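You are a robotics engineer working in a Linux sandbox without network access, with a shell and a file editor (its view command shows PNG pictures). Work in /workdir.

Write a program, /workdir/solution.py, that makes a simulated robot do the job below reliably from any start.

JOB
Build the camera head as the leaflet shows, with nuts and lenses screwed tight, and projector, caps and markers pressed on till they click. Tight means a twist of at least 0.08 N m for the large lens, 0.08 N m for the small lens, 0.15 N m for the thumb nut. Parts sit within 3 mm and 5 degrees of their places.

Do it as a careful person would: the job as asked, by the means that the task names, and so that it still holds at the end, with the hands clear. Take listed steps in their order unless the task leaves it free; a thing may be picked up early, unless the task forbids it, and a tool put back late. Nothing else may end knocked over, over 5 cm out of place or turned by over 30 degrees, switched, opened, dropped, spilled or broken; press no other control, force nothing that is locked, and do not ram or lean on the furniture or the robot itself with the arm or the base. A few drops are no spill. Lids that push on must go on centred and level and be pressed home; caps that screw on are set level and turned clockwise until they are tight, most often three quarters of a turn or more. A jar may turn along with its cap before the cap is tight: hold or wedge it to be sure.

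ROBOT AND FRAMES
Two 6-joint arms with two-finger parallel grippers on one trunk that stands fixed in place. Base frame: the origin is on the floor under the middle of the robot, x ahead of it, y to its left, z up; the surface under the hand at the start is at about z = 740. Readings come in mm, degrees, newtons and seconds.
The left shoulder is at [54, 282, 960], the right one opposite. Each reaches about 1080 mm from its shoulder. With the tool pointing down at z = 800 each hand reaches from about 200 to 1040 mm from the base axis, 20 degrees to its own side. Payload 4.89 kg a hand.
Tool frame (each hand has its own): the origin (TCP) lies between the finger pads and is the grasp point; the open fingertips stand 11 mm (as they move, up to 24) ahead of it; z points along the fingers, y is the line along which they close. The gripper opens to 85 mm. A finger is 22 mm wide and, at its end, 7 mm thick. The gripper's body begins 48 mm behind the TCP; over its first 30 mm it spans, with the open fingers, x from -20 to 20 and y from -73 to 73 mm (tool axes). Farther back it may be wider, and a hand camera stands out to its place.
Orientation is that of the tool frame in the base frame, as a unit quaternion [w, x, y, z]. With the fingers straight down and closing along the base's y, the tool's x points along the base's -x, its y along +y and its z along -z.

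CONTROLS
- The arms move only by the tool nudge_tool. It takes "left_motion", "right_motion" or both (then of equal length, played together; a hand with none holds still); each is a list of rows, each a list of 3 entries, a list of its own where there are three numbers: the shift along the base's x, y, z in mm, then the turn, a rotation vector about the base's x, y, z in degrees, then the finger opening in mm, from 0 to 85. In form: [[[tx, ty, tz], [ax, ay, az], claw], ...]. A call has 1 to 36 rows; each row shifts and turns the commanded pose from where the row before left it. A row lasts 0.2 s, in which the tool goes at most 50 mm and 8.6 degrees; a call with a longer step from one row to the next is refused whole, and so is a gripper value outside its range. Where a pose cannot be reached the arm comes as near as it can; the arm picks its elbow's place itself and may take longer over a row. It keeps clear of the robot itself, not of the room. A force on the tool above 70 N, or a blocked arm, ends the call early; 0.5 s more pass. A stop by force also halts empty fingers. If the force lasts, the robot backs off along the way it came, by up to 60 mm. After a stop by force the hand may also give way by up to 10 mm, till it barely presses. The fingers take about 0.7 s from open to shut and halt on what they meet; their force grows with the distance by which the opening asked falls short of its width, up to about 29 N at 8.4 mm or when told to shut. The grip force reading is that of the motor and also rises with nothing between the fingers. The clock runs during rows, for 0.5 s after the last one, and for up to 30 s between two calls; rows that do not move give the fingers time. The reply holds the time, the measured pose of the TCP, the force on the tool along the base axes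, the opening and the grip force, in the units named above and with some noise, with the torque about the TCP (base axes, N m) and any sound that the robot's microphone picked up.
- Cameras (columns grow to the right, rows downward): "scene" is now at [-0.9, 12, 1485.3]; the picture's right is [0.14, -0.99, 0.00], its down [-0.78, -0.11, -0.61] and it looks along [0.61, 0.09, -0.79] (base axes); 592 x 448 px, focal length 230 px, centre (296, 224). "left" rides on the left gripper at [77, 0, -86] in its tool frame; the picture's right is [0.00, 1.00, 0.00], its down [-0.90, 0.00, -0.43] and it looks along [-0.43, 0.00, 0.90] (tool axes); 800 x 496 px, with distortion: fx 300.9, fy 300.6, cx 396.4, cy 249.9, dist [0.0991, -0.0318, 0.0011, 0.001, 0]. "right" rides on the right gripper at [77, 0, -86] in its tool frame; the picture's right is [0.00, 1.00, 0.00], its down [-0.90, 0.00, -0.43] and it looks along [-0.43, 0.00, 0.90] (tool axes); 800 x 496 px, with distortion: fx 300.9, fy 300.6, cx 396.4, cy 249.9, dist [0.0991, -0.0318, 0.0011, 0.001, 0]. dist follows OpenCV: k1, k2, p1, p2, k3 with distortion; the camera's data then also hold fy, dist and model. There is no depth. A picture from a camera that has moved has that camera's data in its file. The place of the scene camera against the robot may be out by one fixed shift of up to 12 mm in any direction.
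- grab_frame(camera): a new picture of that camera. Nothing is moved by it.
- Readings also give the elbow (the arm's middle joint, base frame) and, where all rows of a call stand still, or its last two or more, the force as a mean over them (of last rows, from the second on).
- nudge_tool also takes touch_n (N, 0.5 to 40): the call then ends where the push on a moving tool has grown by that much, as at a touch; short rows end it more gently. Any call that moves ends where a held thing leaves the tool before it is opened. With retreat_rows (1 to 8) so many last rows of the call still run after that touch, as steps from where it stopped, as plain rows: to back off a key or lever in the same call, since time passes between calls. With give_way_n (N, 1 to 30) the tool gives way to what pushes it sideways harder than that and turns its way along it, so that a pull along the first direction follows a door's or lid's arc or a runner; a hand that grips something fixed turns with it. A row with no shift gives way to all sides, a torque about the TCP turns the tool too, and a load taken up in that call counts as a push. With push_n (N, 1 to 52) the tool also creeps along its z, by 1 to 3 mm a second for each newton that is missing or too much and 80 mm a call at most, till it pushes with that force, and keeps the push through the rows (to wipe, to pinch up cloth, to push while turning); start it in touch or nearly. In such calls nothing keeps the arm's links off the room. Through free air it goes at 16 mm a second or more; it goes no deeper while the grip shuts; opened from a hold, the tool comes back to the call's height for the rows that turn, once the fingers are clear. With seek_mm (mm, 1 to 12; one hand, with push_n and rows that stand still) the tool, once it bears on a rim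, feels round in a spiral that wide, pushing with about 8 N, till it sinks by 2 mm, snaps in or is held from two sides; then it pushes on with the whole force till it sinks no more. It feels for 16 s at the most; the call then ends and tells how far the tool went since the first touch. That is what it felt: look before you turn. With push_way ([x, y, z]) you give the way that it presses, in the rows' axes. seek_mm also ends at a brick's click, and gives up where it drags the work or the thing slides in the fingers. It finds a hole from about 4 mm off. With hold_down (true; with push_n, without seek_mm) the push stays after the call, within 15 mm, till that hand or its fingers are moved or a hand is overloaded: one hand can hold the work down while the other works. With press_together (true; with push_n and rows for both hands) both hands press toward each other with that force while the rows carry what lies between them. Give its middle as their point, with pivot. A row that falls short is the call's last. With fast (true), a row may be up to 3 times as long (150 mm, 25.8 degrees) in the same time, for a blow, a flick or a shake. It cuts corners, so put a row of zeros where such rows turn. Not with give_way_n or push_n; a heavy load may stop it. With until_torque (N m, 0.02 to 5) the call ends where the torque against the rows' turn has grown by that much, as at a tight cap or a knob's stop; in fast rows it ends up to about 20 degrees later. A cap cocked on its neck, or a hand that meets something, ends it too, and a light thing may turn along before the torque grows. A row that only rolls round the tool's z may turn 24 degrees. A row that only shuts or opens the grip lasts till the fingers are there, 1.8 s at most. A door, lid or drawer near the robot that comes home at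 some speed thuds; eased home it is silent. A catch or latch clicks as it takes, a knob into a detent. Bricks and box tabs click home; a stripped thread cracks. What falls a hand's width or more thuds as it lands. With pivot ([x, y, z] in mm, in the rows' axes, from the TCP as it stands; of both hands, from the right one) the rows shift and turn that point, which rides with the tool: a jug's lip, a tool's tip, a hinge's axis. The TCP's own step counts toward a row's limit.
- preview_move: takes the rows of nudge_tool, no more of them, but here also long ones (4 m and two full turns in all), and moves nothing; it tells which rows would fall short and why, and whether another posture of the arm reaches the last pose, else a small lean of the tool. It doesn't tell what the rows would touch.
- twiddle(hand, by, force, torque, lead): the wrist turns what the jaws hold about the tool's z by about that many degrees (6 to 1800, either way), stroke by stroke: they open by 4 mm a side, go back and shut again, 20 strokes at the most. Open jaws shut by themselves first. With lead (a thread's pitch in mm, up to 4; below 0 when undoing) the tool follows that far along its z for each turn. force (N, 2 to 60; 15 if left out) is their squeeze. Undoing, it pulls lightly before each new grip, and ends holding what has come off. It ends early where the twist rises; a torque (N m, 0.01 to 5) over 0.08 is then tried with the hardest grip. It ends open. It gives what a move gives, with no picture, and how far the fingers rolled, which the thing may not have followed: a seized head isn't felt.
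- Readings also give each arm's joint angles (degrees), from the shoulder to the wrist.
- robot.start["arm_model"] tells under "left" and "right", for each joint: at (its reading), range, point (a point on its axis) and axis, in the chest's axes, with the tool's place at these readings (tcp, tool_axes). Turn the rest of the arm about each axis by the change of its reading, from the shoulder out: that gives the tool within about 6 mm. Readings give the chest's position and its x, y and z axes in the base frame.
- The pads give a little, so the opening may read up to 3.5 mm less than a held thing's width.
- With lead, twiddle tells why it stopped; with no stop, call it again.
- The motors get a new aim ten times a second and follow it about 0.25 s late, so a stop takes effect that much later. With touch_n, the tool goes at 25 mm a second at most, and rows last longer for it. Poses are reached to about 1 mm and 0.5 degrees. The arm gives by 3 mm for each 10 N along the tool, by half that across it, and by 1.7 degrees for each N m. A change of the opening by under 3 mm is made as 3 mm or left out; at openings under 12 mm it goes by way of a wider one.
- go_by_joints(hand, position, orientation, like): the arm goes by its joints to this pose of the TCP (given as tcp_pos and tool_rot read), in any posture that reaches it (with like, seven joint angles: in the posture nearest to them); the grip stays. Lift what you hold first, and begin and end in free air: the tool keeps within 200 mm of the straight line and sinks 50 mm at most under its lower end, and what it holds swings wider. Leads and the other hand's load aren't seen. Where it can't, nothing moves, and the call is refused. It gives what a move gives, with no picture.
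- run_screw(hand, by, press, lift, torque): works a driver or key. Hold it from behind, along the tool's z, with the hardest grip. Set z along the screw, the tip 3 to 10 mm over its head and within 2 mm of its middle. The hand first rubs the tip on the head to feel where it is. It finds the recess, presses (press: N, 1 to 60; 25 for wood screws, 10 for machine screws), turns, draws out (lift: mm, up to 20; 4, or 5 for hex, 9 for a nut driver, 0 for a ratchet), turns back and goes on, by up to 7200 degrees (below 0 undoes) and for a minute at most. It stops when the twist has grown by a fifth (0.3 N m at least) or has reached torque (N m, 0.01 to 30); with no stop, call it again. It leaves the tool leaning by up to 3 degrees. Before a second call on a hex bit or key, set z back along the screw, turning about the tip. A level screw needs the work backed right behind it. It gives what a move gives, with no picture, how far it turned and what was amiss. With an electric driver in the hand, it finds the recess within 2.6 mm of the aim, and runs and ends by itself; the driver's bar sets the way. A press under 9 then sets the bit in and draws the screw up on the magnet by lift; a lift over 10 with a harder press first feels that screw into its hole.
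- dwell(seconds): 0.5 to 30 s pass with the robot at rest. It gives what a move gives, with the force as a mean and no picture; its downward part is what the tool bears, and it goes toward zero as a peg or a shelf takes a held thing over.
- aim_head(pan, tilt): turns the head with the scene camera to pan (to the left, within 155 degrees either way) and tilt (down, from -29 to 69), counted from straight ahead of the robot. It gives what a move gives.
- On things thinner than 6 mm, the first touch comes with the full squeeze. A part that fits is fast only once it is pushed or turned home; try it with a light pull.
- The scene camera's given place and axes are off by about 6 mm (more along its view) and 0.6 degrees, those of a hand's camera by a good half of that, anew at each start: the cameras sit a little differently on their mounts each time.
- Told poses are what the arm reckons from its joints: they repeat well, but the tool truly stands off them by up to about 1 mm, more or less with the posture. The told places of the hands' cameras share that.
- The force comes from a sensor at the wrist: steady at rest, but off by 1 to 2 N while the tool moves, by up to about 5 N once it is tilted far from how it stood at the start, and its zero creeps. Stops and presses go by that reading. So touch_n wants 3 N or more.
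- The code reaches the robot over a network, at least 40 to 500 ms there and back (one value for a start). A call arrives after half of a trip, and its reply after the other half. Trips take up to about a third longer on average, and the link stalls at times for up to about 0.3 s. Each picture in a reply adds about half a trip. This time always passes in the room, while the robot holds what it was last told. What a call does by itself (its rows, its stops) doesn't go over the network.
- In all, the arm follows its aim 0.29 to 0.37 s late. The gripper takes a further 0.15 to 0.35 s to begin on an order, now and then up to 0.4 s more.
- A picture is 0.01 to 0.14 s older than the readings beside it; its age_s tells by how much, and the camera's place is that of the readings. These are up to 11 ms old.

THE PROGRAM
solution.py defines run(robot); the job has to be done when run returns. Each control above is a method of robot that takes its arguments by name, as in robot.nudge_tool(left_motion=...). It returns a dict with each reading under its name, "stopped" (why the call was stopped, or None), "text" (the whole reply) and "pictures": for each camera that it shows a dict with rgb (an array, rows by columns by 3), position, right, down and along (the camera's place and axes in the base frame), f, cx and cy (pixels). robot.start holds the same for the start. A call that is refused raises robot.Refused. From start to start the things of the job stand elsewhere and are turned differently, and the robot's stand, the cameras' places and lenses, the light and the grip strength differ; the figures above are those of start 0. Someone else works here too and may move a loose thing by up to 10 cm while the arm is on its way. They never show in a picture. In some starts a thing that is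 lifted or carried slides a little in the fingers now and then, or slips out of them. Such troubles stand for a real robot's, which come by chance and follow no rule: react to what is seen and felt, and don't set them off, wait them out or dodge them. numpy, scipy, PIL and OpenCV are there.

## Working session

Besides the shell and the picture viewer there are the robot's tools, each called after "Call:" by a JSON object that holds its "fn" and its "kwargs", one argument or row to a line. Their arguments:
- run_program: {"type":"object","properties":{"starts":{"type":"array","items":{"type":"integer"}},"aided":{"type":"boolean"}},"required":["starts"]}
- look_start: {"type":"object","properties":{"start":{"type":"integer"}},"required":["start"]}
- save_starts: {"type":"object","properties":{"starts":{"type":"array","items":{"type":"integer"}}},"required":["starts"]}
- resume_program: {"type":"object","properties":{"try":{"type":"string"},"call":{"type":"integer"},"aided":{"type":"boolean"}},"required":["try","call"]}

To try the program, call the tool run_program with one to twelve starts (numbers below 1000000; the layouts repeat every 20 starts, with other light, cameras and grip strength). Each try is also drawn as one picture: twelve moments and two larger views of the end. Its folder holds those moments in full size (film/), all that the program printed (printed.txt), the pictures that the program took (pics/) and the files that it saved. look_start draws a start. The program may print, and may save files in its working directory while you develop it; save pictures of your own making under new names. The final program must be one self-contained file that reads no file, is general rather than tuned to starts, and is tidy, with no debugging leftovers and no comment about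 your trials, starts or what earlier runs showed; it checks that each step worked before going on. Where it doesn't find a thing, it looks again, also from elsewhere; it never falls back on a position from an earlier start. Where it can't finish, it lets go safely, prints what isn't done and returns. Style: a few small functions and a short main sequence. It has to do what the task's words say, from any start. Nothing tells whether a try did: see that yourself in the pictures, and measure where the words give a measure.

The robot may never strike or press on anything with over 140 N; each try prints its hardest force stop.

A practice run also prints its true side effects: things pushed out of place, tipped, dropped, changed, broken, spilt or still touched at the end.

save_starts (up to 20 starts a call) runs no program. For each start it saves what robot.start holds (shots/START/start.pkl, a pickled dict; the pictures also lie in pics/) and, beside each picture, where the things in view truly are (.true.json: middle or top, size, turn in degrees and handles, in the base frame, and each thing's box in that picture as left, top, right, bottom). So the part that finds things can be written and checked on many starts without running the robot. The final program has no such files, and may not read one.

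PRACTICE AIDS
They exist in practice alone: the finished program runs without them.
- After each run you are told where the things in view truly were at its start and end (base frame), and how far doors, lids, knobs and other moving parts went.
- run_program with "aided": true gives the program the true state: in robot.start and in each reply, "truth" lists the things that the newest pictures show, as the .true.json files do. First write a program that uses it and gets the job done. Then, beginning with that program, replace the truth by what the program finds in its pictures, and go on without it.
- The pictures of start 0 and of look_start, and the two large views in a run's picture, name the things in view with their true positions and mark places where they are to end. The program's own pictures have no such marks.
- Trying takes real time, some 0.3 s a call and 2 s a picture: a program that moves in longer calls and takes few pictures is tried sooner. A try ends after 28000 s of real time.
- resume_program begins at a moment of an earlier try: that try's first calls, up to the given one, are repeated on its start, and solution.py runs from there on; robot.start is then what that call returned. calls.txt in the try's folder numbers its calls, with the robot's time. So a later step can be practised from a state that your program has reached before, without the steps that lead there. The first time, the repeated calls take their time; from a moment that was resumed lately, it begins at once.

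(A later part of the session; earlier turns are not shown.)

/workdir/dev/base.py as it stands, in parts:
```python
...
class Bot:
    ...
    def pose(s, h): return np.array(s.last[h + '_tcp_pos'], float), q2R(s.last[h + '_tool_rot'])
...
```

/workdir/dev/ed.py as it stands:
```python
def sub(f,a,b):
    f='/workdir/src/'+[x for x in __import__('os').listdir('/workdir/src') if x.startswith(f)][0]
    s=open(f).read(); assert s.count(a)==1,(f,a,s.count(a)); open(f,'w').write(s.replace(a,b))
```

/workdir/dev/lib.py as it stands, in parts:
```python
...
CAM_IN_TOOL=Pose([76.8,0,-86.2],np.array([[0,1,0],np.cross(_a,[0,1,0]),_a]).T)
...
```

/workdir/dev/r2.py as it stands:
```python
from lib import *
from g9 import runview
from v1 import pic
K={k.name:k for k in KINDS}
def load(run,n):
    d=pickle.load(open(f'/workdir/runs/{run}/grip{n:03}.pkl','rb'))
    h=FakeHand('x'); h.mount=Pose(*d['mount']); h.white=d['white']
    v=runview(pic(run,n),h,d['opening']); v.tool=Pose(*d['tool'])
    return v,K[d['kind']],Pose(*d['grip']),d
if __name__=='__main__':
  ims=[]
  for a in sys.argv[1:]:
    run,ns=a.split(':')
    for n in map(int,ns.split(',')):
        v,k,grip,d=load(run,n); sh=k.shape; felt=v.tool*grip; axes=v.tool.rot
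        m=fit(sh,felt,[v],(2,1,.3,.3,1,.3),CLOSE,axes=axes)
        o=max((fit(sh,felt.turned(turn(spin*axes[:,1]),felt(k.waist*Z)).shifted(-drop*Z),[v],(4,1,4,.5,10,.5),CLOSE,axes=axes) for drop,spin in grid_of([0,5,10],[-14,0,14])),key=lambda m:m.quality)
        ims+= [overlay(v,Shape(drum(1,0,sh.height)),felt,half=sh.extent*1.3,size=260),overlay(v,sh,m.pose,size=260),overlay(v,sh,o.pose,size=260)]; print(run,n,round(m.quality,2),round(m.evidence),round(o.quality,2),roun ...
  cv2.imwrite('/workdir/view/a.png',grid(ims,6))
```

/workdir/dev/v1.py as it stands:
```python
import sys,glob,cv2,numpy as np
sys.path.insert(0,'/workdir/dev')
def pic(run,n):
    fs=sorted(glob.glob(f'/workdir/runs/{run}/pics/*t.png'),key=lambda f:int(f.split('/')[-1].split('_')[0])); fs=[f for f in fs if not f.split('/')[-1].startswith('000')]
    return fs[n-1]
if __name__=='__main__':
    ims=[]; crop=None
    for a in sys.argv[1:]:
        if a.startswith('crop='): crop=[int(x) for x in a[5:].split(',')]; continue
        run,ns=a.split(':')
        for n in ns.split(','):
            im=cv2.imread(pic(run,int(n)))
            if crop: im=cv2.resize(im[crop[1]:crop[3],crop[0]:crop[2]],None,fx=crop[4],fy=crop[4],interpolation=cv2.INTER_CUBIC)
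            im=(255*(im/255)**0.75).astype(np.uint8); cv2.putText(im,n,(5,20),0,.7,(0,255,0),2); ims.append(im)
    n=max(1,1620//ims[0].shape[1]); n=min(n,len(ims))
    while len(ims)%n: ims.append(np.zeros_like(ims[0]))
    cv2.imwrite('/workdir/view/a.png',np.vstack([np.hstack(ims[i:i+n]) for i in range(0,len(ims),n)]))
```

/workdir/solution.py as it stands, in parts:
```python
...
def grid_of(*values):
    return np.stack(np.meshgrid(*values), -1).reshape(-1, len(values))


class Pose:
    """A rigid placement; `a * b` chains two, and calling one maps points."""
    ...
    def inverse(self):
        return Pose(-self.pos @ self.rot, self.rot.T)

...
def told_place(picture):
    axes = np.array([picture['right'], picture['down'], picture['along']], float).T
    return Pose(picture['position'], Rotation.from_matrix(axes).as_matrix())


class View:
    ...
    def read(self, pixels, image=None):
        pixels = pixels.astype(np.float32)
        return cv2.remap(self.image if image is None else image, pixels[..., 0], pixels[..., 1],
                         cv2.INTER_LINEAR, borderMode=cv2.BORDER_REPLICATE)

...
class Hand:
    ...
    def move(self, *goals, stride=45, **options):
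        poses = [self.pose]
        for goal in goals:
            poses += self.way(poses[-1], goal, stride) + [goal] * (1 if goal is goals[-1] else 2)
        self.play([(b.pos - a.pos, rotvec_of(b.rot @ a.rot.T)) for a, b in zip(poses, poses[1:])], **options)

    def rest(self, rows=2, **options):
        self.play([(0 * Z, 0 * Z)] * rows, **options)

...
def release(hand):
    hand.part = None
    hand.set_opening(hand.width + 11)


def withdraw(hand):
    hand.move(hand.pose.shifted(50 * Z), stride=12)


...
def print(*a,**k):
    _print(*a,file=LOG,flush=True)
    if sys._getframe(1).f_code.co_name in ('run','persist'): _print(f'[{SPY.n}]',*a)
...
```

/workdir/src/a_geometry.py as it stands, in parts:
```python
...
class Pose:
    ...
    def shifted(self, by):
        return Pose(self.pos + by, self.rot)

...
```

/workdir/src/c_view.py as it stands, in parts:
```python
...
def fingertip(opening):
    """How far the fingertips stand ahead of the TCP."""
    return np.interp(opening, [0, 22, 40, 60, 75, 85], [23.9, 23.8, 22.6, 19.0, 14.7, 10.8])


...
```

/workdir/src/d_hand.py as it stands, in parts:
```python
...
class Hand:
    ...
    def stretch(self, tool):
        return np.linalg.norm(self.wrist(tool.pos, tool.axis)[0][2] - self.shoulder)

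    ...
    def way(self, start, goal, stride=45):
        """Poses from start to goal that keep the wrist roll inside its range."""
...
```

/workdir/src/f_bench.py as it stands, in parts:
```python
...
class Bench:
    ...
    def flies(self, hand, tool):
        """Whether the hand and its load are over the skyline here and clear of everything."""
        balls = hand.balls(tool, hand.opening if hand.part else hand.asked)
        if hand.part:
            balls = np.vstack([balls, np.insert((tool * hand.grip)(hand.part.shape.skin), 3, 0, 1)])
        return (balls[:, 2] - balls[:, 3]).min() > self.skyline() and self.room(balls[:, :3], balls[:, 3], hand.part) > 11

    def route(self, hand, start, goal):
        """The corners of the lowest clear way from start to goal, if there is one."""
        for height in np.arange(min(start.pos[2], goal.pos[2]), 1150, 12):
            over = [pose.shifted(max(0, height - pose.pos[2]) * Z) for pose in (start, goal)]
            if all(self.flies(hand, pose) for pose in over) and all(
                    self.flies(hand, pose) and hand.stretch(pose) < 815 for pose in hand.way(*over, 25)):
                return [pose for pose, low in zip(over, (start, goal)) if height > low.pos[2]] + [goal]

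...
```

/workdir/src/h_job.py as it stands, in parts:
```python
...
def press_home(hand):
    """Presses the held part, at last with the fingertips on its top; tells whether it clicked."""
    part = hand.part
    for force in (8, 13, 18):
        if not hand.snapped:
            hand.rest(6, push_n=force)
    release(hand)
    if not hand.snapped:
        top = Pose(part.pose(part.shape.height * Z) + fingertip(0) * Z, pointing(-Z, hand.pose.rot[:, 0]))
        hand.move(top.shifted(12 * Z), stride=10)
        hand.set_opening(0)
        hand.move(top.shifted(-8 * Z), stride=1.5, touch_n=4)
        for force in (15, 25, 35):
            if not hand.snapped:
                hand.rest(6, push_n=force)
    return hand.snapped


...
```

```bash
cd /workdir/dev && cat > e2.py <<'EOF'
from ed import sub
sub('g','grid_of([10, 20, 30, 40], range(120, 241, 20), range(-20, 21, 10))','grid_of([10, 20, 28, 35], range(120, 241, 20), range(-22, 23, 11))')
EOF
python3 e2.py; python3 - <<'EOF'
from r2 import *
import json
v,k,grip,d=load('026_start101',172)
f=pic('026_start101',173); print(f); j=json.load(open(f[:-3]+'json')); print(j)
t=told_place(j)*CAM_IN_TOOL.inverse(); print(t.pos,t.rot.round(4).tolist())
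print(d['mount'])
EOF
cat > x101.py <<'EOF'


def run(robot):
    start = dict(robot.start)
    if not {'left', 'right'} <= set(start.get('pictures') or {}):
        start['pictures'] = {h: robot.grab_frame(camera=h)['pictures'][h] for h in ('left', 'right')}

    class R:
        def __getattr__(s, n):
            def g(**k):
                out = getattr(robot, n)(**k)
                if n != 'grab_frame':
                    print(n, out['right_tcp_pos'], out['right_ft_force'], out['right_width'], out['stopped'], [l for l in out['text'].splitlines() if l.startswith('heard')])
                return out
            return g
    r = R(); r.start = start
    hand = Hand(r, 'right'); hand.asked = 0; hand.width = 19
    robot.grab_frame(camera='right')
    hand.rest(6, push_n=18)
    robot.grab_frame(camera='right')
    release(hand)
    robot.grab_frame(camera='right')
    withdraw(hand)
    robot.grab_frame(camera='right')
EOF
cd .. && cat src/*.py dev/x101.py > solution.py
```

```text
/workdir/runs/026_start101/pics/624_right.png
{'position': [853.9, -403.4, 931.9], 'right': [-0.9991, 0.0419, -0.0037], 'down': [0.0311, 0.7935, 0.6078], 'along': [0.0284, 0.6071, -0.7941], 'f': 300.9, 'cx': 396.4, 'cy': 249.9, 'fy': 300.6, 'dist': [0.0991, -0.0318, 0.0011, 0.001, 0], 'model': 'radial', 'age_s': 0.043}
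[ 858.05068047 -310.49528364  863.48826469] [[-0.0403, -0.9991, 0.0123], [-0.9775, 0.0419, 0.2069], [-0.2072, -0.0037, -0.9783]]
(array([ 1.71342735, -0.2916841 ,  6.55823312]), array([[ 0.99997159, -0.00075432,  0.00749987],
       [ 0.00074524,  0.99999899,  0.00121367],
       [-0.00750078, -0.00120804,  0.99997114]]))
```

Call:
{"fn": "resume_program", "kwargs": {
  "try": "026_start101",
  "call": 566,
  "aided": true
}}

```text
start 101: the program ran to its end; ended at 1786 s after 9 calls; force stops 0; side effects: none; picture: runs/027_start101/film.png
truly, at the start (base frame, mm): camera head frame middle [731.0, 39.0, 767.0], turned -10.0 degrees; blue camera middle [855.0, -75.0, 760.0], turned -7.0 degrees; red camera middle [872.0, 156.0, 760.0], turned -55.0 degrees; clamp plate middle [796.0, -261.0, 761.0], turned -92.0 degrees; large lens middle [742.0, 213.0, 768.0], turned -81.0 degrees; large lens cap middle [563.0, 99.0, 745.0], turned -21.0 degrees; small lens middle [806.0, 243.0, 764.0], turned -147.0 degrees; small lens cap middle [654.0, 251.0, 751.0], turned -166.0 degrees; dot projector middle [538.0, -19.0, 750.0], turned -4.0 degrees; thumb nut middle [611.0, -222.0, 747.0], turned -22.0 degrees; thumb nut middle [703.0, -78.0, 747.0], turned 163.0 degrees; tracking marker middle [600.0, -305.0, 748.0], turned 27.0 degrees; tracking marker middle [875.0, -182.0, 748.0], turned 123.0 degrees; tracking marker middle [862.0, -250.0, 748.0], turned 3.0 degrees; parts board middle [734.0, -259.0, 748.0], turned -92.0 degrees; parts board middle [756.0, 305.0, 746.0], turned -85.0 degrees
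truly, at the end (base frame, mm): camera head frame middle [729.0, 38.0, 767.0], turned -11.0 degrees; blue camera middle [677.0, 48.0, 770.0], turned 79.0 degrees; red camera middle [782.0, 27.0, 770.0], turned 168.0 degrees; clamp plate middle [729.0, 38.0, 784.0], turned 169.0 degrees; large lens middle [677.0, 48.0, 807.0], turned -171.0 degrees; large lens cap middle [677.0, 48.0, 826.0], turned 28.0 degrees; small lens middle [782.0, 27.0, 803.0], turned -158.0 degrees; small lens cap middle [782.0, 27.0, 818.0], turned 167.0 degrees; dot projector middle [729.0, 38.0, 770.0], turned -180.0 degrees; thumb nut middle [627.0, 58.0, 795.0], turned -123.0 degrees; tracking marker middle [657.0, 88.0, 784.0], turned 123.0 degrees; tracking marker middle [862.0, -250.0, 748.0], turned 3.0 degrees; parts board middle [756.0, 305.0, 746.0], turned -85.0 degrees; leaflet middle [1019.0, 130.0, 873.0], turned -94.0 degrees; parts board middle [734.0, -259.0, 748.0], turned -92.0 degrees
nudge_tool [658.9, 87.6, 812.6] [-2.9, 0.8, 16.6] 18.8 None ['heard: snap']
nudge_tool [658.8, 87.6, 812.5] [-0.5, 0.6, 1.0] 30.0 None []
nudge_tool [658.3, 87.0, 854.6] [0.1, 0.3, -0.3] 30.0 None []
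```

```bash
cd /workdir && python3 - <<'EOF'
s=open('dev/x101.py').read()
s=s[:s.index("    robot.grab_frame(camera='right')\n    hand.rest(6")]
s=s.replace("[l for l in out['text'].splitlines() if l.startswith('heard')]","[l[:200] for l in out['text'].splitlines() if not l.startswith(('left','right_','chest','head ','time'))]")
s+='''    hand.rest(6, push_n=18)
    release(hand)
    withdraw(hand)
    hand.asked = 85
    goal = Pose([858, -310.5, 863.5], Rotation.from_matrix([[-0.0403, -0.9991, 0.0123], [-0.9775, 0.0419, 0.2069], [-0.2072, -0.0037, -0.9783]]).as_matrix())
    hand.move(goal)
'''
open('dev/x101.py','w').write(s)
EOF
cat src/*.py dev/x101.py > solution.py
```

```text
(no output)
```

Call:
{"fn": "resume_program", "kwargs": {
  "try": "026_start101",
  "call": 566,
  "aided": true
}}

```text
start 101: the program ran to its end; ended at 1788 s after 6 calls; force stops 0; side effects: none; picture: runs/028_start101/film.png
truly, at the start (base frame, mm): camera head frame middle [731.0, 39.0, 767.0], turned -10.0 degrees; blue camera middle [855.0, -75.0, 760.0], turned -7.0 degrees; red camera middle [872.0, 156.0, 760.0], turned -55.0 degrees; clamp plate middle [796.0, -261.0, 761.0], turned -92.0 degrees; large lens middle [742.0, 213.0, 768.0], turned -81.0 degrees; large lens cap middle [563.0, 99.0, 745.0], turned -21.0 degrees; small lens middle [806.0, 243.0, 764.0], turned -147.0 degrees; small lens cap middle [654.0, 251.0, 751.0], turned -166.0 degrees; dot projector middle [538.0, -19.0, 750.0], turned -4.0 degrees; thumb nut middle [611.0, -222.0, 747.0], turned -22.0 degrees; thumb nut middle [703.0, -78.0, 747.0], turned 163.0 degrees; tracking marker middle [600.0, -305.0, 748.0], turned 27.0 degrees; tracking marker middle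 [875.0, -182.0, 748.0], turned 123.0 degrees; tracking marker middle [862.0, -250.0, 748.0], turned 3.0 degrees; parts board middle [734.0, -259.0, 748.0], turned -92.0 degrees; parts board middle [756.0, 305.0, 746.0], turned -85.0 degrees
truly, at the end (base frame, mm): camera head frame middle [729.0, 38.0, 767.0], turned -11.0 degrees; blue camera middle [676.0, 48.0, 770.0], turned 79.0 degrees; red camera middle [782.0, 27.0, 770.0], turned 169.0 degrees; clamp plate middle [729.0, 38.0, 784.0], turned 169.0 degrees; large lens middle [676.0, 48.0, 807.0], turned -171.0 degrees; large lens cap middle [676.0, 48.0, 826.0], turned 26.0 degrees; small lens middle [782.0, 27.0, 803.0], turned -157.0 degrees; small lens cap middle [782.0, 27.0, 818.0], turned 168.0 degrees; dot projector middle [729.0, 38.0, 770.0], turned -180.0 degrees; thumb nut middle [831.0, 17.0, 795.0], turned -58.0 degrees; thumb nut middle [627.0, 58.0, 795.0], turned -123.0 degrees; tracking marker middle [600.0, -305.0, 748.0], turned 27.0 degrees; tracking marker middle [658.0, 88.0, 784.0], turned 122.0 degrees; tracking marker middle [862.0, -250.0, 748.0], turned 3.0 degrees; parts board middle [734.0, -259.0, 748.0], turned -92.0 degrees
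nudge_tool [658.9, 87.6, 812.4] [-4.6, -2.0, 19.0] 18.8 None ["right joints allow a turn about the tool's z of: [230.0, -110.0]", 'heard: snap']
nudge_tool [658.8, 87.5, 812.4] [-0.4, 0.7, 0.7] 30.0 None ["right joints allow a turn about the tool's z of: [230.0, -110.0]"]
nudge_tool [658.7, 87.1, 853.6] [0.0, 0.5, 0.1] 30.0 None ["right joints allow a turn about the tool's z of: [230.0, -110.0]"]
nudge_tool [857.8, -311.3, 863.2] [0.0, 0.9, -0.1] 85.2 None ["right joints allow a turn about the tool's z of: [260.0, -80.0]"]
```

```bash
cd /workdir && python3 - <<'EOF'
s=open('dev/x101.py').read()
s=s[:s.index("    hand.rest(6")]
s=s.replace("[l[:200] for l in out['text'].splitlines() if not l.startswith(('left','right_','chest','head ','time'))]","[l[:200] for l in out['text'].splitlines() if not l.startswith(('left','right','chest','head ','time'))], out['time_s'], np.round(np.sum([r[0] for r in k['right_motion']],0),1), len(k['right_motion'])")
s+='''    hand.rest(6, push_n=18)
    release(hand)
    hand.rest(3)
    withdraw(hand)
    hand.rest(3)
    withdraw(hand)
    hand.rest(3)
'''
open('dev/x101.py','w').write(s)
EOF
cat src/*.py dev/x101.py > solution.py
```

```text
(no output)
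```

Call:
{"fn": "resume_program", "kwargs": {
  "try": "026_start101",
  "call": 566
}}

```text
start 101: the program ran to its end; ended at 1791 s after 9 calls; force stops 0; side effects: none; picture: runs/029_start101/film.png
truly, at the start (base frame, mm): camera head frame middle [731.0, 39.0, 767.0], turned -10.0 degrees; blue camera middle [855.0, -75.0, 760.0], turned -7.0 degrees; red camera middle [872.0, 156.0, 760.0], turned -55.0 degrees; clamp plate middle [796.0, -261.0, 761.0], turned -92.0 degrees; large lens middle [742.0, 213.0, 768.0], turned -81.0 degrees; large lens cap middle [563.0, 99.0, 745.0], turned -21.0 degrees; small lens middle [806.0, 243.0, 764.0], turned -147.0 degrees; small lens cap middle [654.0, 251.0, 751.0], turned -166.0 degrees; dot projector middle [538.0, -19.0, 750.0], turned -4.0 degrees; thumb nut middle [611.0, -222.0, 747.0], turned -22.0 degrees; thumb nut middle [703.0, -78.0, 747.0], turned 163.0 degrees; tracking marker middle [600.0, -305.0, 748.0], turned 27.0 degrees; tracking marker middle [875.0, -182.0, 748.0], turned 123.0 degrees; tracking marker middle [862.0, -250.0, 748.0], turned 3.0 degrees; parts board middle [734.0, -259.0, 748.0], turned -92.0 degrees; parts board middle [756.0, 305.0, 746.0], turned -85.0 degrees
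truly, at the end (base frame, mm): camera head frame middle [729.0, 38.0, 767.0], turned -11.0 degrees; blue camera middle [677.0, 48.0, 770.0], turned 79.0 degrees; red camera middle [782.0, 27.0, 770.0], turned 168.0 degrees; clamp plate middle [729.0, 38.0, 784.0], turned 169.0 degrees; large lens middle [677.0, 48.0, 807.0], turned -171.0 degrees; large lens cap middle [677.0, 48.0, 826.0], turned 28.0 degrees; small lens middle [782.0, 27.0, 803.0], turned -158.0 degrees; small lens cap middle [782.0, 27.0, 818.0], turned 167.0 degrees; dot projector middle [729.0, 38.0, 770.0], turned -180.0 degrees; thumb nut middle [831.0, 17.0, 795.0], turned -58.0 degrees; thumb nut middle [627.0, 58.0, 795.0], turned -123.0 degrees; tracking marker middle [657.0, 88.0, 784.0], turned 123.0 degrees; tracking marker middle [862.0, -250.0, 748.0], turned 3.0 degrees; parts board middle [756.0, 305.0, 746.0], turned -85.0 degrees; leaflet middle [1019.0, 130.0, 873.0], turned -94.0 degrees; parts board middle [734.0, -259.0, 748.0], turned -92.0 degrees
nudge_tool [658.9, 87.6, 812.4] [-4.6, -2.0, 19.0] 18.8 None ['heard: snap'] 1780.8 [0. 0. 0.] 6
nudge_tool [658.8, 87.5, 812.4] [-0.4, 0.7, 0.7] 30.0 None [] 1782.6 [0. 0. 0.] 1
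nudge_tool [658.8, 87.5, 812.5] [-0.4, 0.8, 0.7] 30.0 None [] 1784.0 [0. 0. 0.] 3
nudge_tool [658.9, 87.1, 853.6] [-0.1, 0.2, 0.1] 30.0 None [] 1786.1 [ 0.  0. 50.] 6
nudge_tool [658.9, 87.0, 853.4] [-0.4, 0.2, 0.0] 30.0 None [] 1787.5 [0. 0. 0.] 3
nudge_tool [658.4, 87.0, 904.1] [-0.4, 0.3, -0.3] 30.0 None [] 1789.5 [ 0.  0. 50.] 6
nudge_tool [658.4, 87.1, 904.1] [-0.6, 0.6, -0.4] 30.0 None [] 1790.9 [0. 0. 0.] 3
```

```bash
cd /workdir/dev && cat > e3.py <<'EOF'
from ed import sub
sub('f','''        for height in np.arange(min(start.pos[2], goal.pos[2]), 1150, 12):
            over = [pose.shifted(max(0, height - pose.pos[2]) * Z) for pose in (start, goal)]
            if all(self.flies(hand, pose) for pose in over) and all(
                    self.flies(hand, pose) and hand.stretch(pose) < 815 for pose in hand.way(*over, 25)):
''','''        sag = min(0, fingertip(hand.asked) - fingertip(hand.opening)) * Z  # the fingers are longer until they have opened
        for height in np.arange(min(start.pos[2], goal.pos[2]), 1150, 12):
            over = [pose.shifted(max(0, height - pose.pos[2]) * Z) for pose in (start, goal)]
            if all(self.flies(hand, pose.shifted(sag)) for pose in over) and all(
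                    self.flies(hand, pose.shifted(sag)) and hand.stretch(pose) < 815 for pose in hand.way(*over, 25)):
''')
sub('h','hand.move(top.shifted(12 * Z), stride=10)','hand.move(top.shifted(20 * Z), stride=10)')
EOF
python3 e3.py; cd ..; for s in 103 108 117 116; do echo "#### $s"; grep -B7 -A3 "looking again" runs/026_start$s/log.txt | cut -c1-190; done | head -150
```

```text
#### 103
      [64] nudge {'touch_n': 3.5} z 802.8 F [0.6, 0.1, 1.0] Tz 0.03 w 28.8 stopped in row 8 (left hand): touch
    lowered to 13.2 off [-0.1  0.2] at [692.3 197.1 750. ]
      [65] nudge {'push_n': 10, 'seek_mm': 4, 'push_way': [0, 0, -1]} z 790.9 F [0.1, 0.1, 1.7] Tz 0.02 w 28.8 the left tool went since the first touch: [1.2, -1.3, -11.8] | stopped in row 2
    match_seated pic29 q0.49 e56 d[-0.2 -0.   0.1] a0.4 
== red camera [ 54.   0. -12.] call 71 t 176 cpu 116
    match none
    inspect pic31 q0.06 e-8 d[-0.3 -0.4  1.3] a4.8 
the red camera is not where it was; looking again
  survey call 106 t 226 frame [743.8 181.2 762. ] tilt 0.0 missing []
     clamp plate [ 798. -153.  761.] 0 | red camera [700. 405. 768.] 0 | large lens cap [648. 581. 745.] 0 | small lens [627. 306. 764.] 0 | thumb nut [580. 104. 747.] 0 | large lens [699.  
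== red camera [ 54.   0. -12.] call 106 t 226 cpu 185
--
    match q0.56 e36
    inspect pic77 q0.57 e37 d[-0.2  0.2 -0. ] a1.5 
    inspect pic77 q0.57 e37 d[-0.1 -0.  -0. ] a1.5 
  inspected left [754.3  73.4 747. ] tilt 0 
  take call 233 pitch 0 least 17 open 37 cost 0.0 grip [ 0.   0.  26.8]
    take pic78 q0.54 e34 d[ 0.1  0.1 -0. ] a0.0 
      [240] nudge {} z 851.6 F [0.1, 0.3, -0.4] Tz 0.03 w 0.0 stopped in row 7 (left hand): the held thing left the tool
the thumb nut slipped out of the fingers; looking again
    match_seated pic100 q0.06 e-4 d[ 0.4  0.1 -0.7] a0.6 
  search_frame pic100 [] | true: []
  survey call 287 t 781 frame [742.4 181.7 762. ] tilt 0.0 missing []
--
    match q0.33 e18
    inspect pic156 q0.34 e19 d[0.1 0.  0.2] a0.7 
    inspect pic156 q0.35 e19 d[0. 0. 0.] a0.6 
  inspected right [ 588.  -208.   748.4] tilt 85 
  take call 558 pitch 45 least 15 open 35 cost 2.1 grip [19.9  0.  44. ]
    take pic157 q0.37 e22 d[-0.  -0.9 -0. ] a0.4 
      [566] nudge {'touch_n': 8} z 854.8 F [3.0, 0.1, 1.3] Tz -0.09 w 0.0 heard: thud | stopped in row 8 (right hand): the held thing left the tool
the tracking marker slipped out of the fingers; looking again
  survey call 596 t 1913 frame [741.5 181.9 762. ] tilt 0.0 missing []
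     tracking marker [ 561. -164.  749.] 85
== tracking marker [ 80. -35.   0.] call 596 t 1913 cpu 407
#### 108
    grip pic50 q0.17 best0.69 d[0.  0.  5.3] a1.0 w46.0 
    match_frame pic50 q0.66 e73 d[-0.   0.1  0.3] a0.0 
    grip pic51 q0.56 best0.57 d[ 0.2 -0.  -0.2] a0.0 w46.0 
    match_frame pic51 q0.69 e64 d[-0.   0.   0.2] a0.0 
      [154] nudge {'touch_n': 3.5} z 817.9 F [0.6, -0.5, -1.7] Tz 0.0 w 46.0 stopped in row 15 (right hand): touch
    lowered to 11.2 off [ 0.7 -0.1] at [573.5   8.4 780. ]
      [155] nudge {'push_n': 10, 'seek_mm': 4, 'push_way': [0, 0, -1]} z 818.8 F [-12.1, 10.9, 16.4] Tz 0.09 w 17.2 the right tool went since the first touch: [-7.9, 5.6, 2.3] | stopped in r
the clamp plate slipped out of the fingers; looking again
  survey call 185 t 404 frame [577.1   4.8 762. ] tilt 0.0 missing []
     clamp plate [576.   4. 784.] 1 | large lens [547. 410. 761.] 0 | small lens [498. 187. 756.] 0 | large lens cap [668. 199. 753.] 0 | thumb nut [753.  74. 747.] 0 | small lens cap [573. 
== clamp plate [ 0.  0. 18.] call 185 t 404 cpu 190
--
    match q0.60 e87
    inspect pic88 q0.60 e87 d[-0.1 -0.  -0.4] a0.3 
    inspect pic88 q0.60 e87 d[-0.  0. -0.] a0.2 
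  inspected left [547.1 410.  760.2] tilt 0 
  take call 285 pitch 0 least 30 open 50 cost 0.1 grip [ 0.  0. 38.]
    take pic89 q0.63 e89 d[ 0.3 -0.4 -0.1] a0.0 
      [292] nudge {} z 861.6 F [0.0, 1.0, -0.9] Tz 0.02 w 0.0 stopped in row 13 (left hand): the held thing left the tool
the large lens slipped out of the fingers; looking again
    match_seated pic111 q0.09 e-2 d[ 0.1 -1.1  3.3] a1.6 
  search_frame pic111 [] | true: []
  survey call 341 t 1072 frame [575.8   7.3 762. ] tilt 0.0 missing []
--
    match q0.56 e82
    inspect pic117 q0.57 e83 d[-0.5  3.6  4. ] a0.4 
    inspect pic117 q0.57 e83 d[-0.  -0.  -0.2] a0.4 
  inspected left [524.8 104.  760.1] tilt 0 
  take call 365 pitch 0 least 30 open 50 cost 0.0 grip [-0.  0. 38.]
    take pic118 q0.56 e79 d[ 0.4 -0.2 -0.1] a0.1 
      [372] nudge {} z 853.8 F [-0.1, 0.9, -0.7] Tz 0.01 w 0.0 stopped in row 5 (left hand): the held thing left the tool
the large lens slipped out of the fingers; looking again
    match_seated pic140 q0.10 e-1 d[-0.  -1.1  3.4] a1.5 
  search_frame pic140 [] | true: []
  survey call 421 t 1271 frame [575.9   7.2 762. ] tilt 0.0 missing []
#### 117
    match q0.48 e69
    inspect pic35 q0.47 e66 d[-0.4 -1.  -0.1] a1.3 
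    inspect pic35 q0.46 e66 d[ 0.3 -0.2 -0.2] a3.4 
  inspected left [902.6 263.4 768.5] tilt 0 
  take call 87 pitch 0 least 25 open 45 cost 0.4 grip [ 0.   0.  39.3]
    take pic36 q0.47 e57 d[ 0.8 -0.2 -0.1] a1.4 
      [93] nudge {} z 844.3 F [0.1, -0.3, 0.2] Tz 0.01 w 0.0 stopped in row 14 (left hand): the held thing left the tool
the red camera slipped out of the fingers; looking again
    match_seated pic58 q0.06 e-5 d[-0.2  1.3  0.6] a1.3 
  search_frame pic58 ['[73.4 -0.1 14.4] tilt 90 '] | true: []
  survey call 140 t 356 frame [827.1  91.1 762. ] tilt 0.0 missing ['tracking marker']
--
    match_frame pic133 q0.57 e89 d[-0.  -0.  -0.2] a0.0 
      [481] nudge {'touch_n': 3.5} z 815.0 F [1.2, 1.1, 1.0] Tz -0.01 w 18.9 stopped in row 23 (left hand): touch
    lowered to 1.4 off [-0.1  0.2] at [860.  65. 762.]
      [482] nudge {'push_n': 8} z 814.9 F [0.1, 1.5, 7.4] Tz -0.01 w 18.9 
      [483] nudge {'push_n': 13} z 814.5 F [0.2, 2.3, 12.0] Tz -0.01 w 18.9 
      [484] nudge {'push_n': 18} z 813.6 F [-1.0, 2.9, 17.3] Tz -0.01 w 18.9 heard: snap
== tracking marker [ 80. -35.   0.] call 486 t 1820 cpu 259
no tracking marker was found; looking again
    match_seated pic155 q0.04 e-4 d[-0.6 -0.2 -1.1] a3.6 
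  search_frame pic155 [] | true: []
  survey call 533 t 1922 frame [825.5  91.6 762. ] tilt 0.0 missing []
#### 116
      [496] nudge {'push_n': 8} z 812.9 F [-0.5, -4.1, 7.4] Tz 0.03 w 18.9 
      [497] nudge {'push_n': 13} z 812.8 F [-1.2, -4.0, 12.5] Tz 0.02 w 18.9 
      [498] nudge {'push_n': 18} z 812.0 F [0.6, -5.3, 17.7] Tz 0.02 w 18.9 heard: snap
== tracking marker [ 80. -35.   0.] call 500 t 1696 cpu 205
    match q0.25 e12
    inspect pic124 q0.24 e11 d[ 0.6 -0.3  0.9] a2.0 
    inspect pic124 q0.23 e11 d[0.  0.1 0.7] a1.6 
the tracking marker is not where it was; looking again
  survey call 534 t 1742 frame [807.4 -70.2 762. ] tilt 0.0 missing []
     tracking marker [ 604. -366.  748.] 85
== tracking marker [ 80. -35.   0.] call 534 t 1742 cpu 220
```

```bash
cd /workdir && cat src/*.py > /tmp/final.py && (python3 -m pyflakes /tmp/final.py 2>&1 | head; python3 -m pycodestyle --max-line-length=130 /tmp/final.py 2>&1 | head -30); awk 'length>120{n++} END{print n" lines >120"}' /tmp/final.py; awk 'length>124{print FILENAME": "FNR": "length}' src/*.py; python3 - <<'EOF'
import ast,re,collections
s=open('/tmp/final.py').read(); t=ast.parse(s)
names=collections.Counter(re.findall(r'\w+',s))
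for n in ast.walk(t):
    if isinstance(n,(ast.FunctionDef,ast.ClassDef)) and names[n.name]<2: print('unused',n.name)
    if isinstance(n,ast.Name) and isinstance(n.ctx,ast.Store) and names[n.id]<2: print('unused var',n.id)
    if isinstance(n,ast.Attribute) and isinstance(n.ctx,ast.Store) and names[n.attr]<2: print('unused attr',n.attr)
print(sorted(((n.end_lineno-n.lineno+1,n.name) for n in ast.walk(t) if isinstance(n,ast.FunctionDef)),reverse=True)[:10])
EOF
```

```text
python3.13: No module named pyflakes
python3.13: No module named pycodestyle
31 lines >120
src/b_things.py: 64: 133
src/b_things.py: 65: 130
src/b_things.py: 66: 128
src/b_things.py: 67: 127
src/b_things.py: 69: 142
src/d_hand.py: 46: 125
src/e_search.py: 114: 131
src/e_search.py: 208: 126
src/e_search.py: 212: 129
src/e_search.py: 255: 126
src/e_search.py: 257: 127
src/f_bench.py: 193: 125
src/f_bench.py: 197: 134
src/g_plan.py: 17: 125
src/g_plan.py: 31: 128
src/g_plan.py: 60: 130
src/g_plan.py: 86: 125
src/h_job.py: 196: 136
unused aligning
unused run
unused __call__
unused __mul__
[(34, 'fit'), (27, 'find_outline'), (27, 'draw_frame_near'), (24, 'survey'), (22, 'plan'), (21, 'take'), (19, 'travel'), (19, 'fetch'), (18, 'grasp_at'), (17, 'inspect')]
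```

```bash
cd /workdir && awk 'length>120{print FILENAME":"FNR": "$0}' src/*.py; grep -n "aligning" dev/*.py | head -3
```

```text
src/b_things.py:30:     """A ring of points, and there the bounds of log(red / green), log(blue / green) and brightness against the table."""
src/b_things.py:64:     Kind('large lens', lens_shape(25.4, 34.4, 40, 25.3), [tint(14.5, 33, BLACK)], (34, 22, 15), [(-54, 0, 25)], (4, 3), torque=0.08),
src/b_things.py:65:     Kind('small lens', lens_shape(16.4, 28.3, 32, 19), [tint(11.5, 25, BLACK)], (28, 16, 10), [(54, 0, 25)], (4, 3), torque=0.08),
src/b_things.py:66:     Kind('large lens cap', cap_shape(37), [tint(12, 7, GREY + (0.25, 1.3))], (38, 6, 2), [(-54, 0, 58)], (7, 1.5), clicks=True),
src/b_things.py:67:     Kind('small lens cap', cap_shape(31), [tint(10, 7, GREY + (0.25, 1.3))], (32, 6, 2), [(54, 0, 50)], (7, 1.5), clicks=True),
src/b_things.py:69:          [tint(3.5, 7, BLACK), tint(4, 35, GREY + (0.4, 2))], (19, 35.4, 27.5), [(x, y, 0) for x, y in PINS], (10, 1), lying=85, clicks=True)]
src/c_view.py:86:         return offsets[best] + np.clip(0.25 * (low - high) / np.minimum(low - 2 * top + high, -1e-6), -0.3, 0.3), clarity
src/d_hand.py:46:         self.snapped |= any('snap' in row or 'click' in row for row in reply['text'].splitlines() if row.startswith('heard'))
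src/e_search.py:113:     poses = [find_outline(top_lines(PLATE.shape, 8), [dark], top, views, range(0, 180, 3)) for top in (748, 756, 765, 795)]
src/e_search.py:114:     return best_of(fit(PLATE.shape, pose.shifted(-8 * Z), nearest_views(views, pose.pos, 4), (3, 3, 2, 2, 2, 3)) for pose in poses)
src/e_search.py:208:             evidence, pose = slide_onto_edges(kind.shape, kind.shape.resting(lean @ rot, spot * [1, 1, 0] + level * Z), views)
src/e_search.py:209:             guesses.append((evidence * usual, pose, usual * (1 - doubt / 100), (3, 3, 0.5 + doubt / 3, doubt, doubt, 8)))
src/e_search.py:212:     matches = [(fit(kind.shape, pose, views, spread, (3, 2, 1.5, 1.5), hiding), usual) for _, pose, usual, spread in guesses[:5]]
src/e_search.py:255:                 centre, rim = (np.median(view.read(view.project(end + circle(0 * Z, r, 1)[None, :, :3] @ pose.rot.T)), (0, 1))
src/e_search.py:257:                 votes += facing * (outward @ pose.axis) * (min(np.linalg.norm(centre - rim) / np.linalg.norm(rim), 0.8) - 0.35)
src/f_bench.py:47:         """The height above which nothing is in the way even if it has been moved, the leaflet apart once it is found."""
src/f_bench.py:48:         return max([799] + [part.pose.pos[2] + part.shape.height + 4 for part in self.mounted]) if self.leaflet else 1015
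src/f_bench.py:55:         return (balls[:, 2] - balls[:, 3]).min() > self.skyline() and self.room(balls[:, :3], balls[:, 3], hand.part) > 11
src/f_bench.py:59:         sag = min(0, fingertip(hand.asked) - fingertip(hand.opening)) * Z  # the fingers are longer until they have opened
src/f_bench.py:165:         """Looks over the whole table and finds everything anew. `lost`: kind and seat of a part to seek on the frame."""
src/f_bench.py:183:         spots += [place for place in places if place[2] < 775 and all(np.hypot(*(place - spot)[:2]) > 12 for spot in spots)]
src/f_bench.py:193:         sides = np.array([first, first - np.copysign(90, first - home)]) + (0, 45, -45)[doubts_about(part, self.doubted) % 3]
src/f_bench.py:197:         match = match_plate(part.pose, views, self.supports) if kind is PLATE else match_part(kind, part.middle, views, self.supports)
src/g_plan.py:15:     """How cramped the fingers are at this pose, open and shut, for each lift of the tool; infinite if they don't fit."""
src/g_plan.py:17:     shifts = np.vstack([0 * X] + [margin * toward(np.arange(0, 360, 90) + heading(tool.rot[:, 1])).T for margin in (2.5, 6)])
src/g_plan.py:31:     tried = any(other is hand and np.hypot(*(pose.pos - tool.pos)[:2]) < 15 and np.linalg.norm(rotvec_of(pose.rot @ rot.T)) < 25
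src/g_plan.py:60:     box = grid_of(*[np.arange(low, high + 1, 1.5) for low, high in zip(part.shape.skin.min(axis=0), part.shape.skin.max(axis=0))])
src/g_plan.py:86:     return part.tilt < 45 or any(grasp.cost < 5 for hand in bench.hands for grasp in true_grasps(bench, hand, part, pitches))
src/g_plan.py:171:                  or best(bench.hands, true_grasps, [sign * pitch for sign in (-1, 1) for pitch in (60, 90, 120, 135, 147)])
src/g_plan.py:194:                     for length, way, spin in grid_of([10, 20, 28, 35], range(120, 241, 20), range(-22, 23, 11))), key=cost)
src/h_job.py:196:         pose = bench.match_seated(kind, seat, [bench.look_at(hand, part.middle, heading(hand.pose.rot[:, 0]) + off) for off in (0, 70)])
dev/last_dev.py:52:def aligning(a, b):
```

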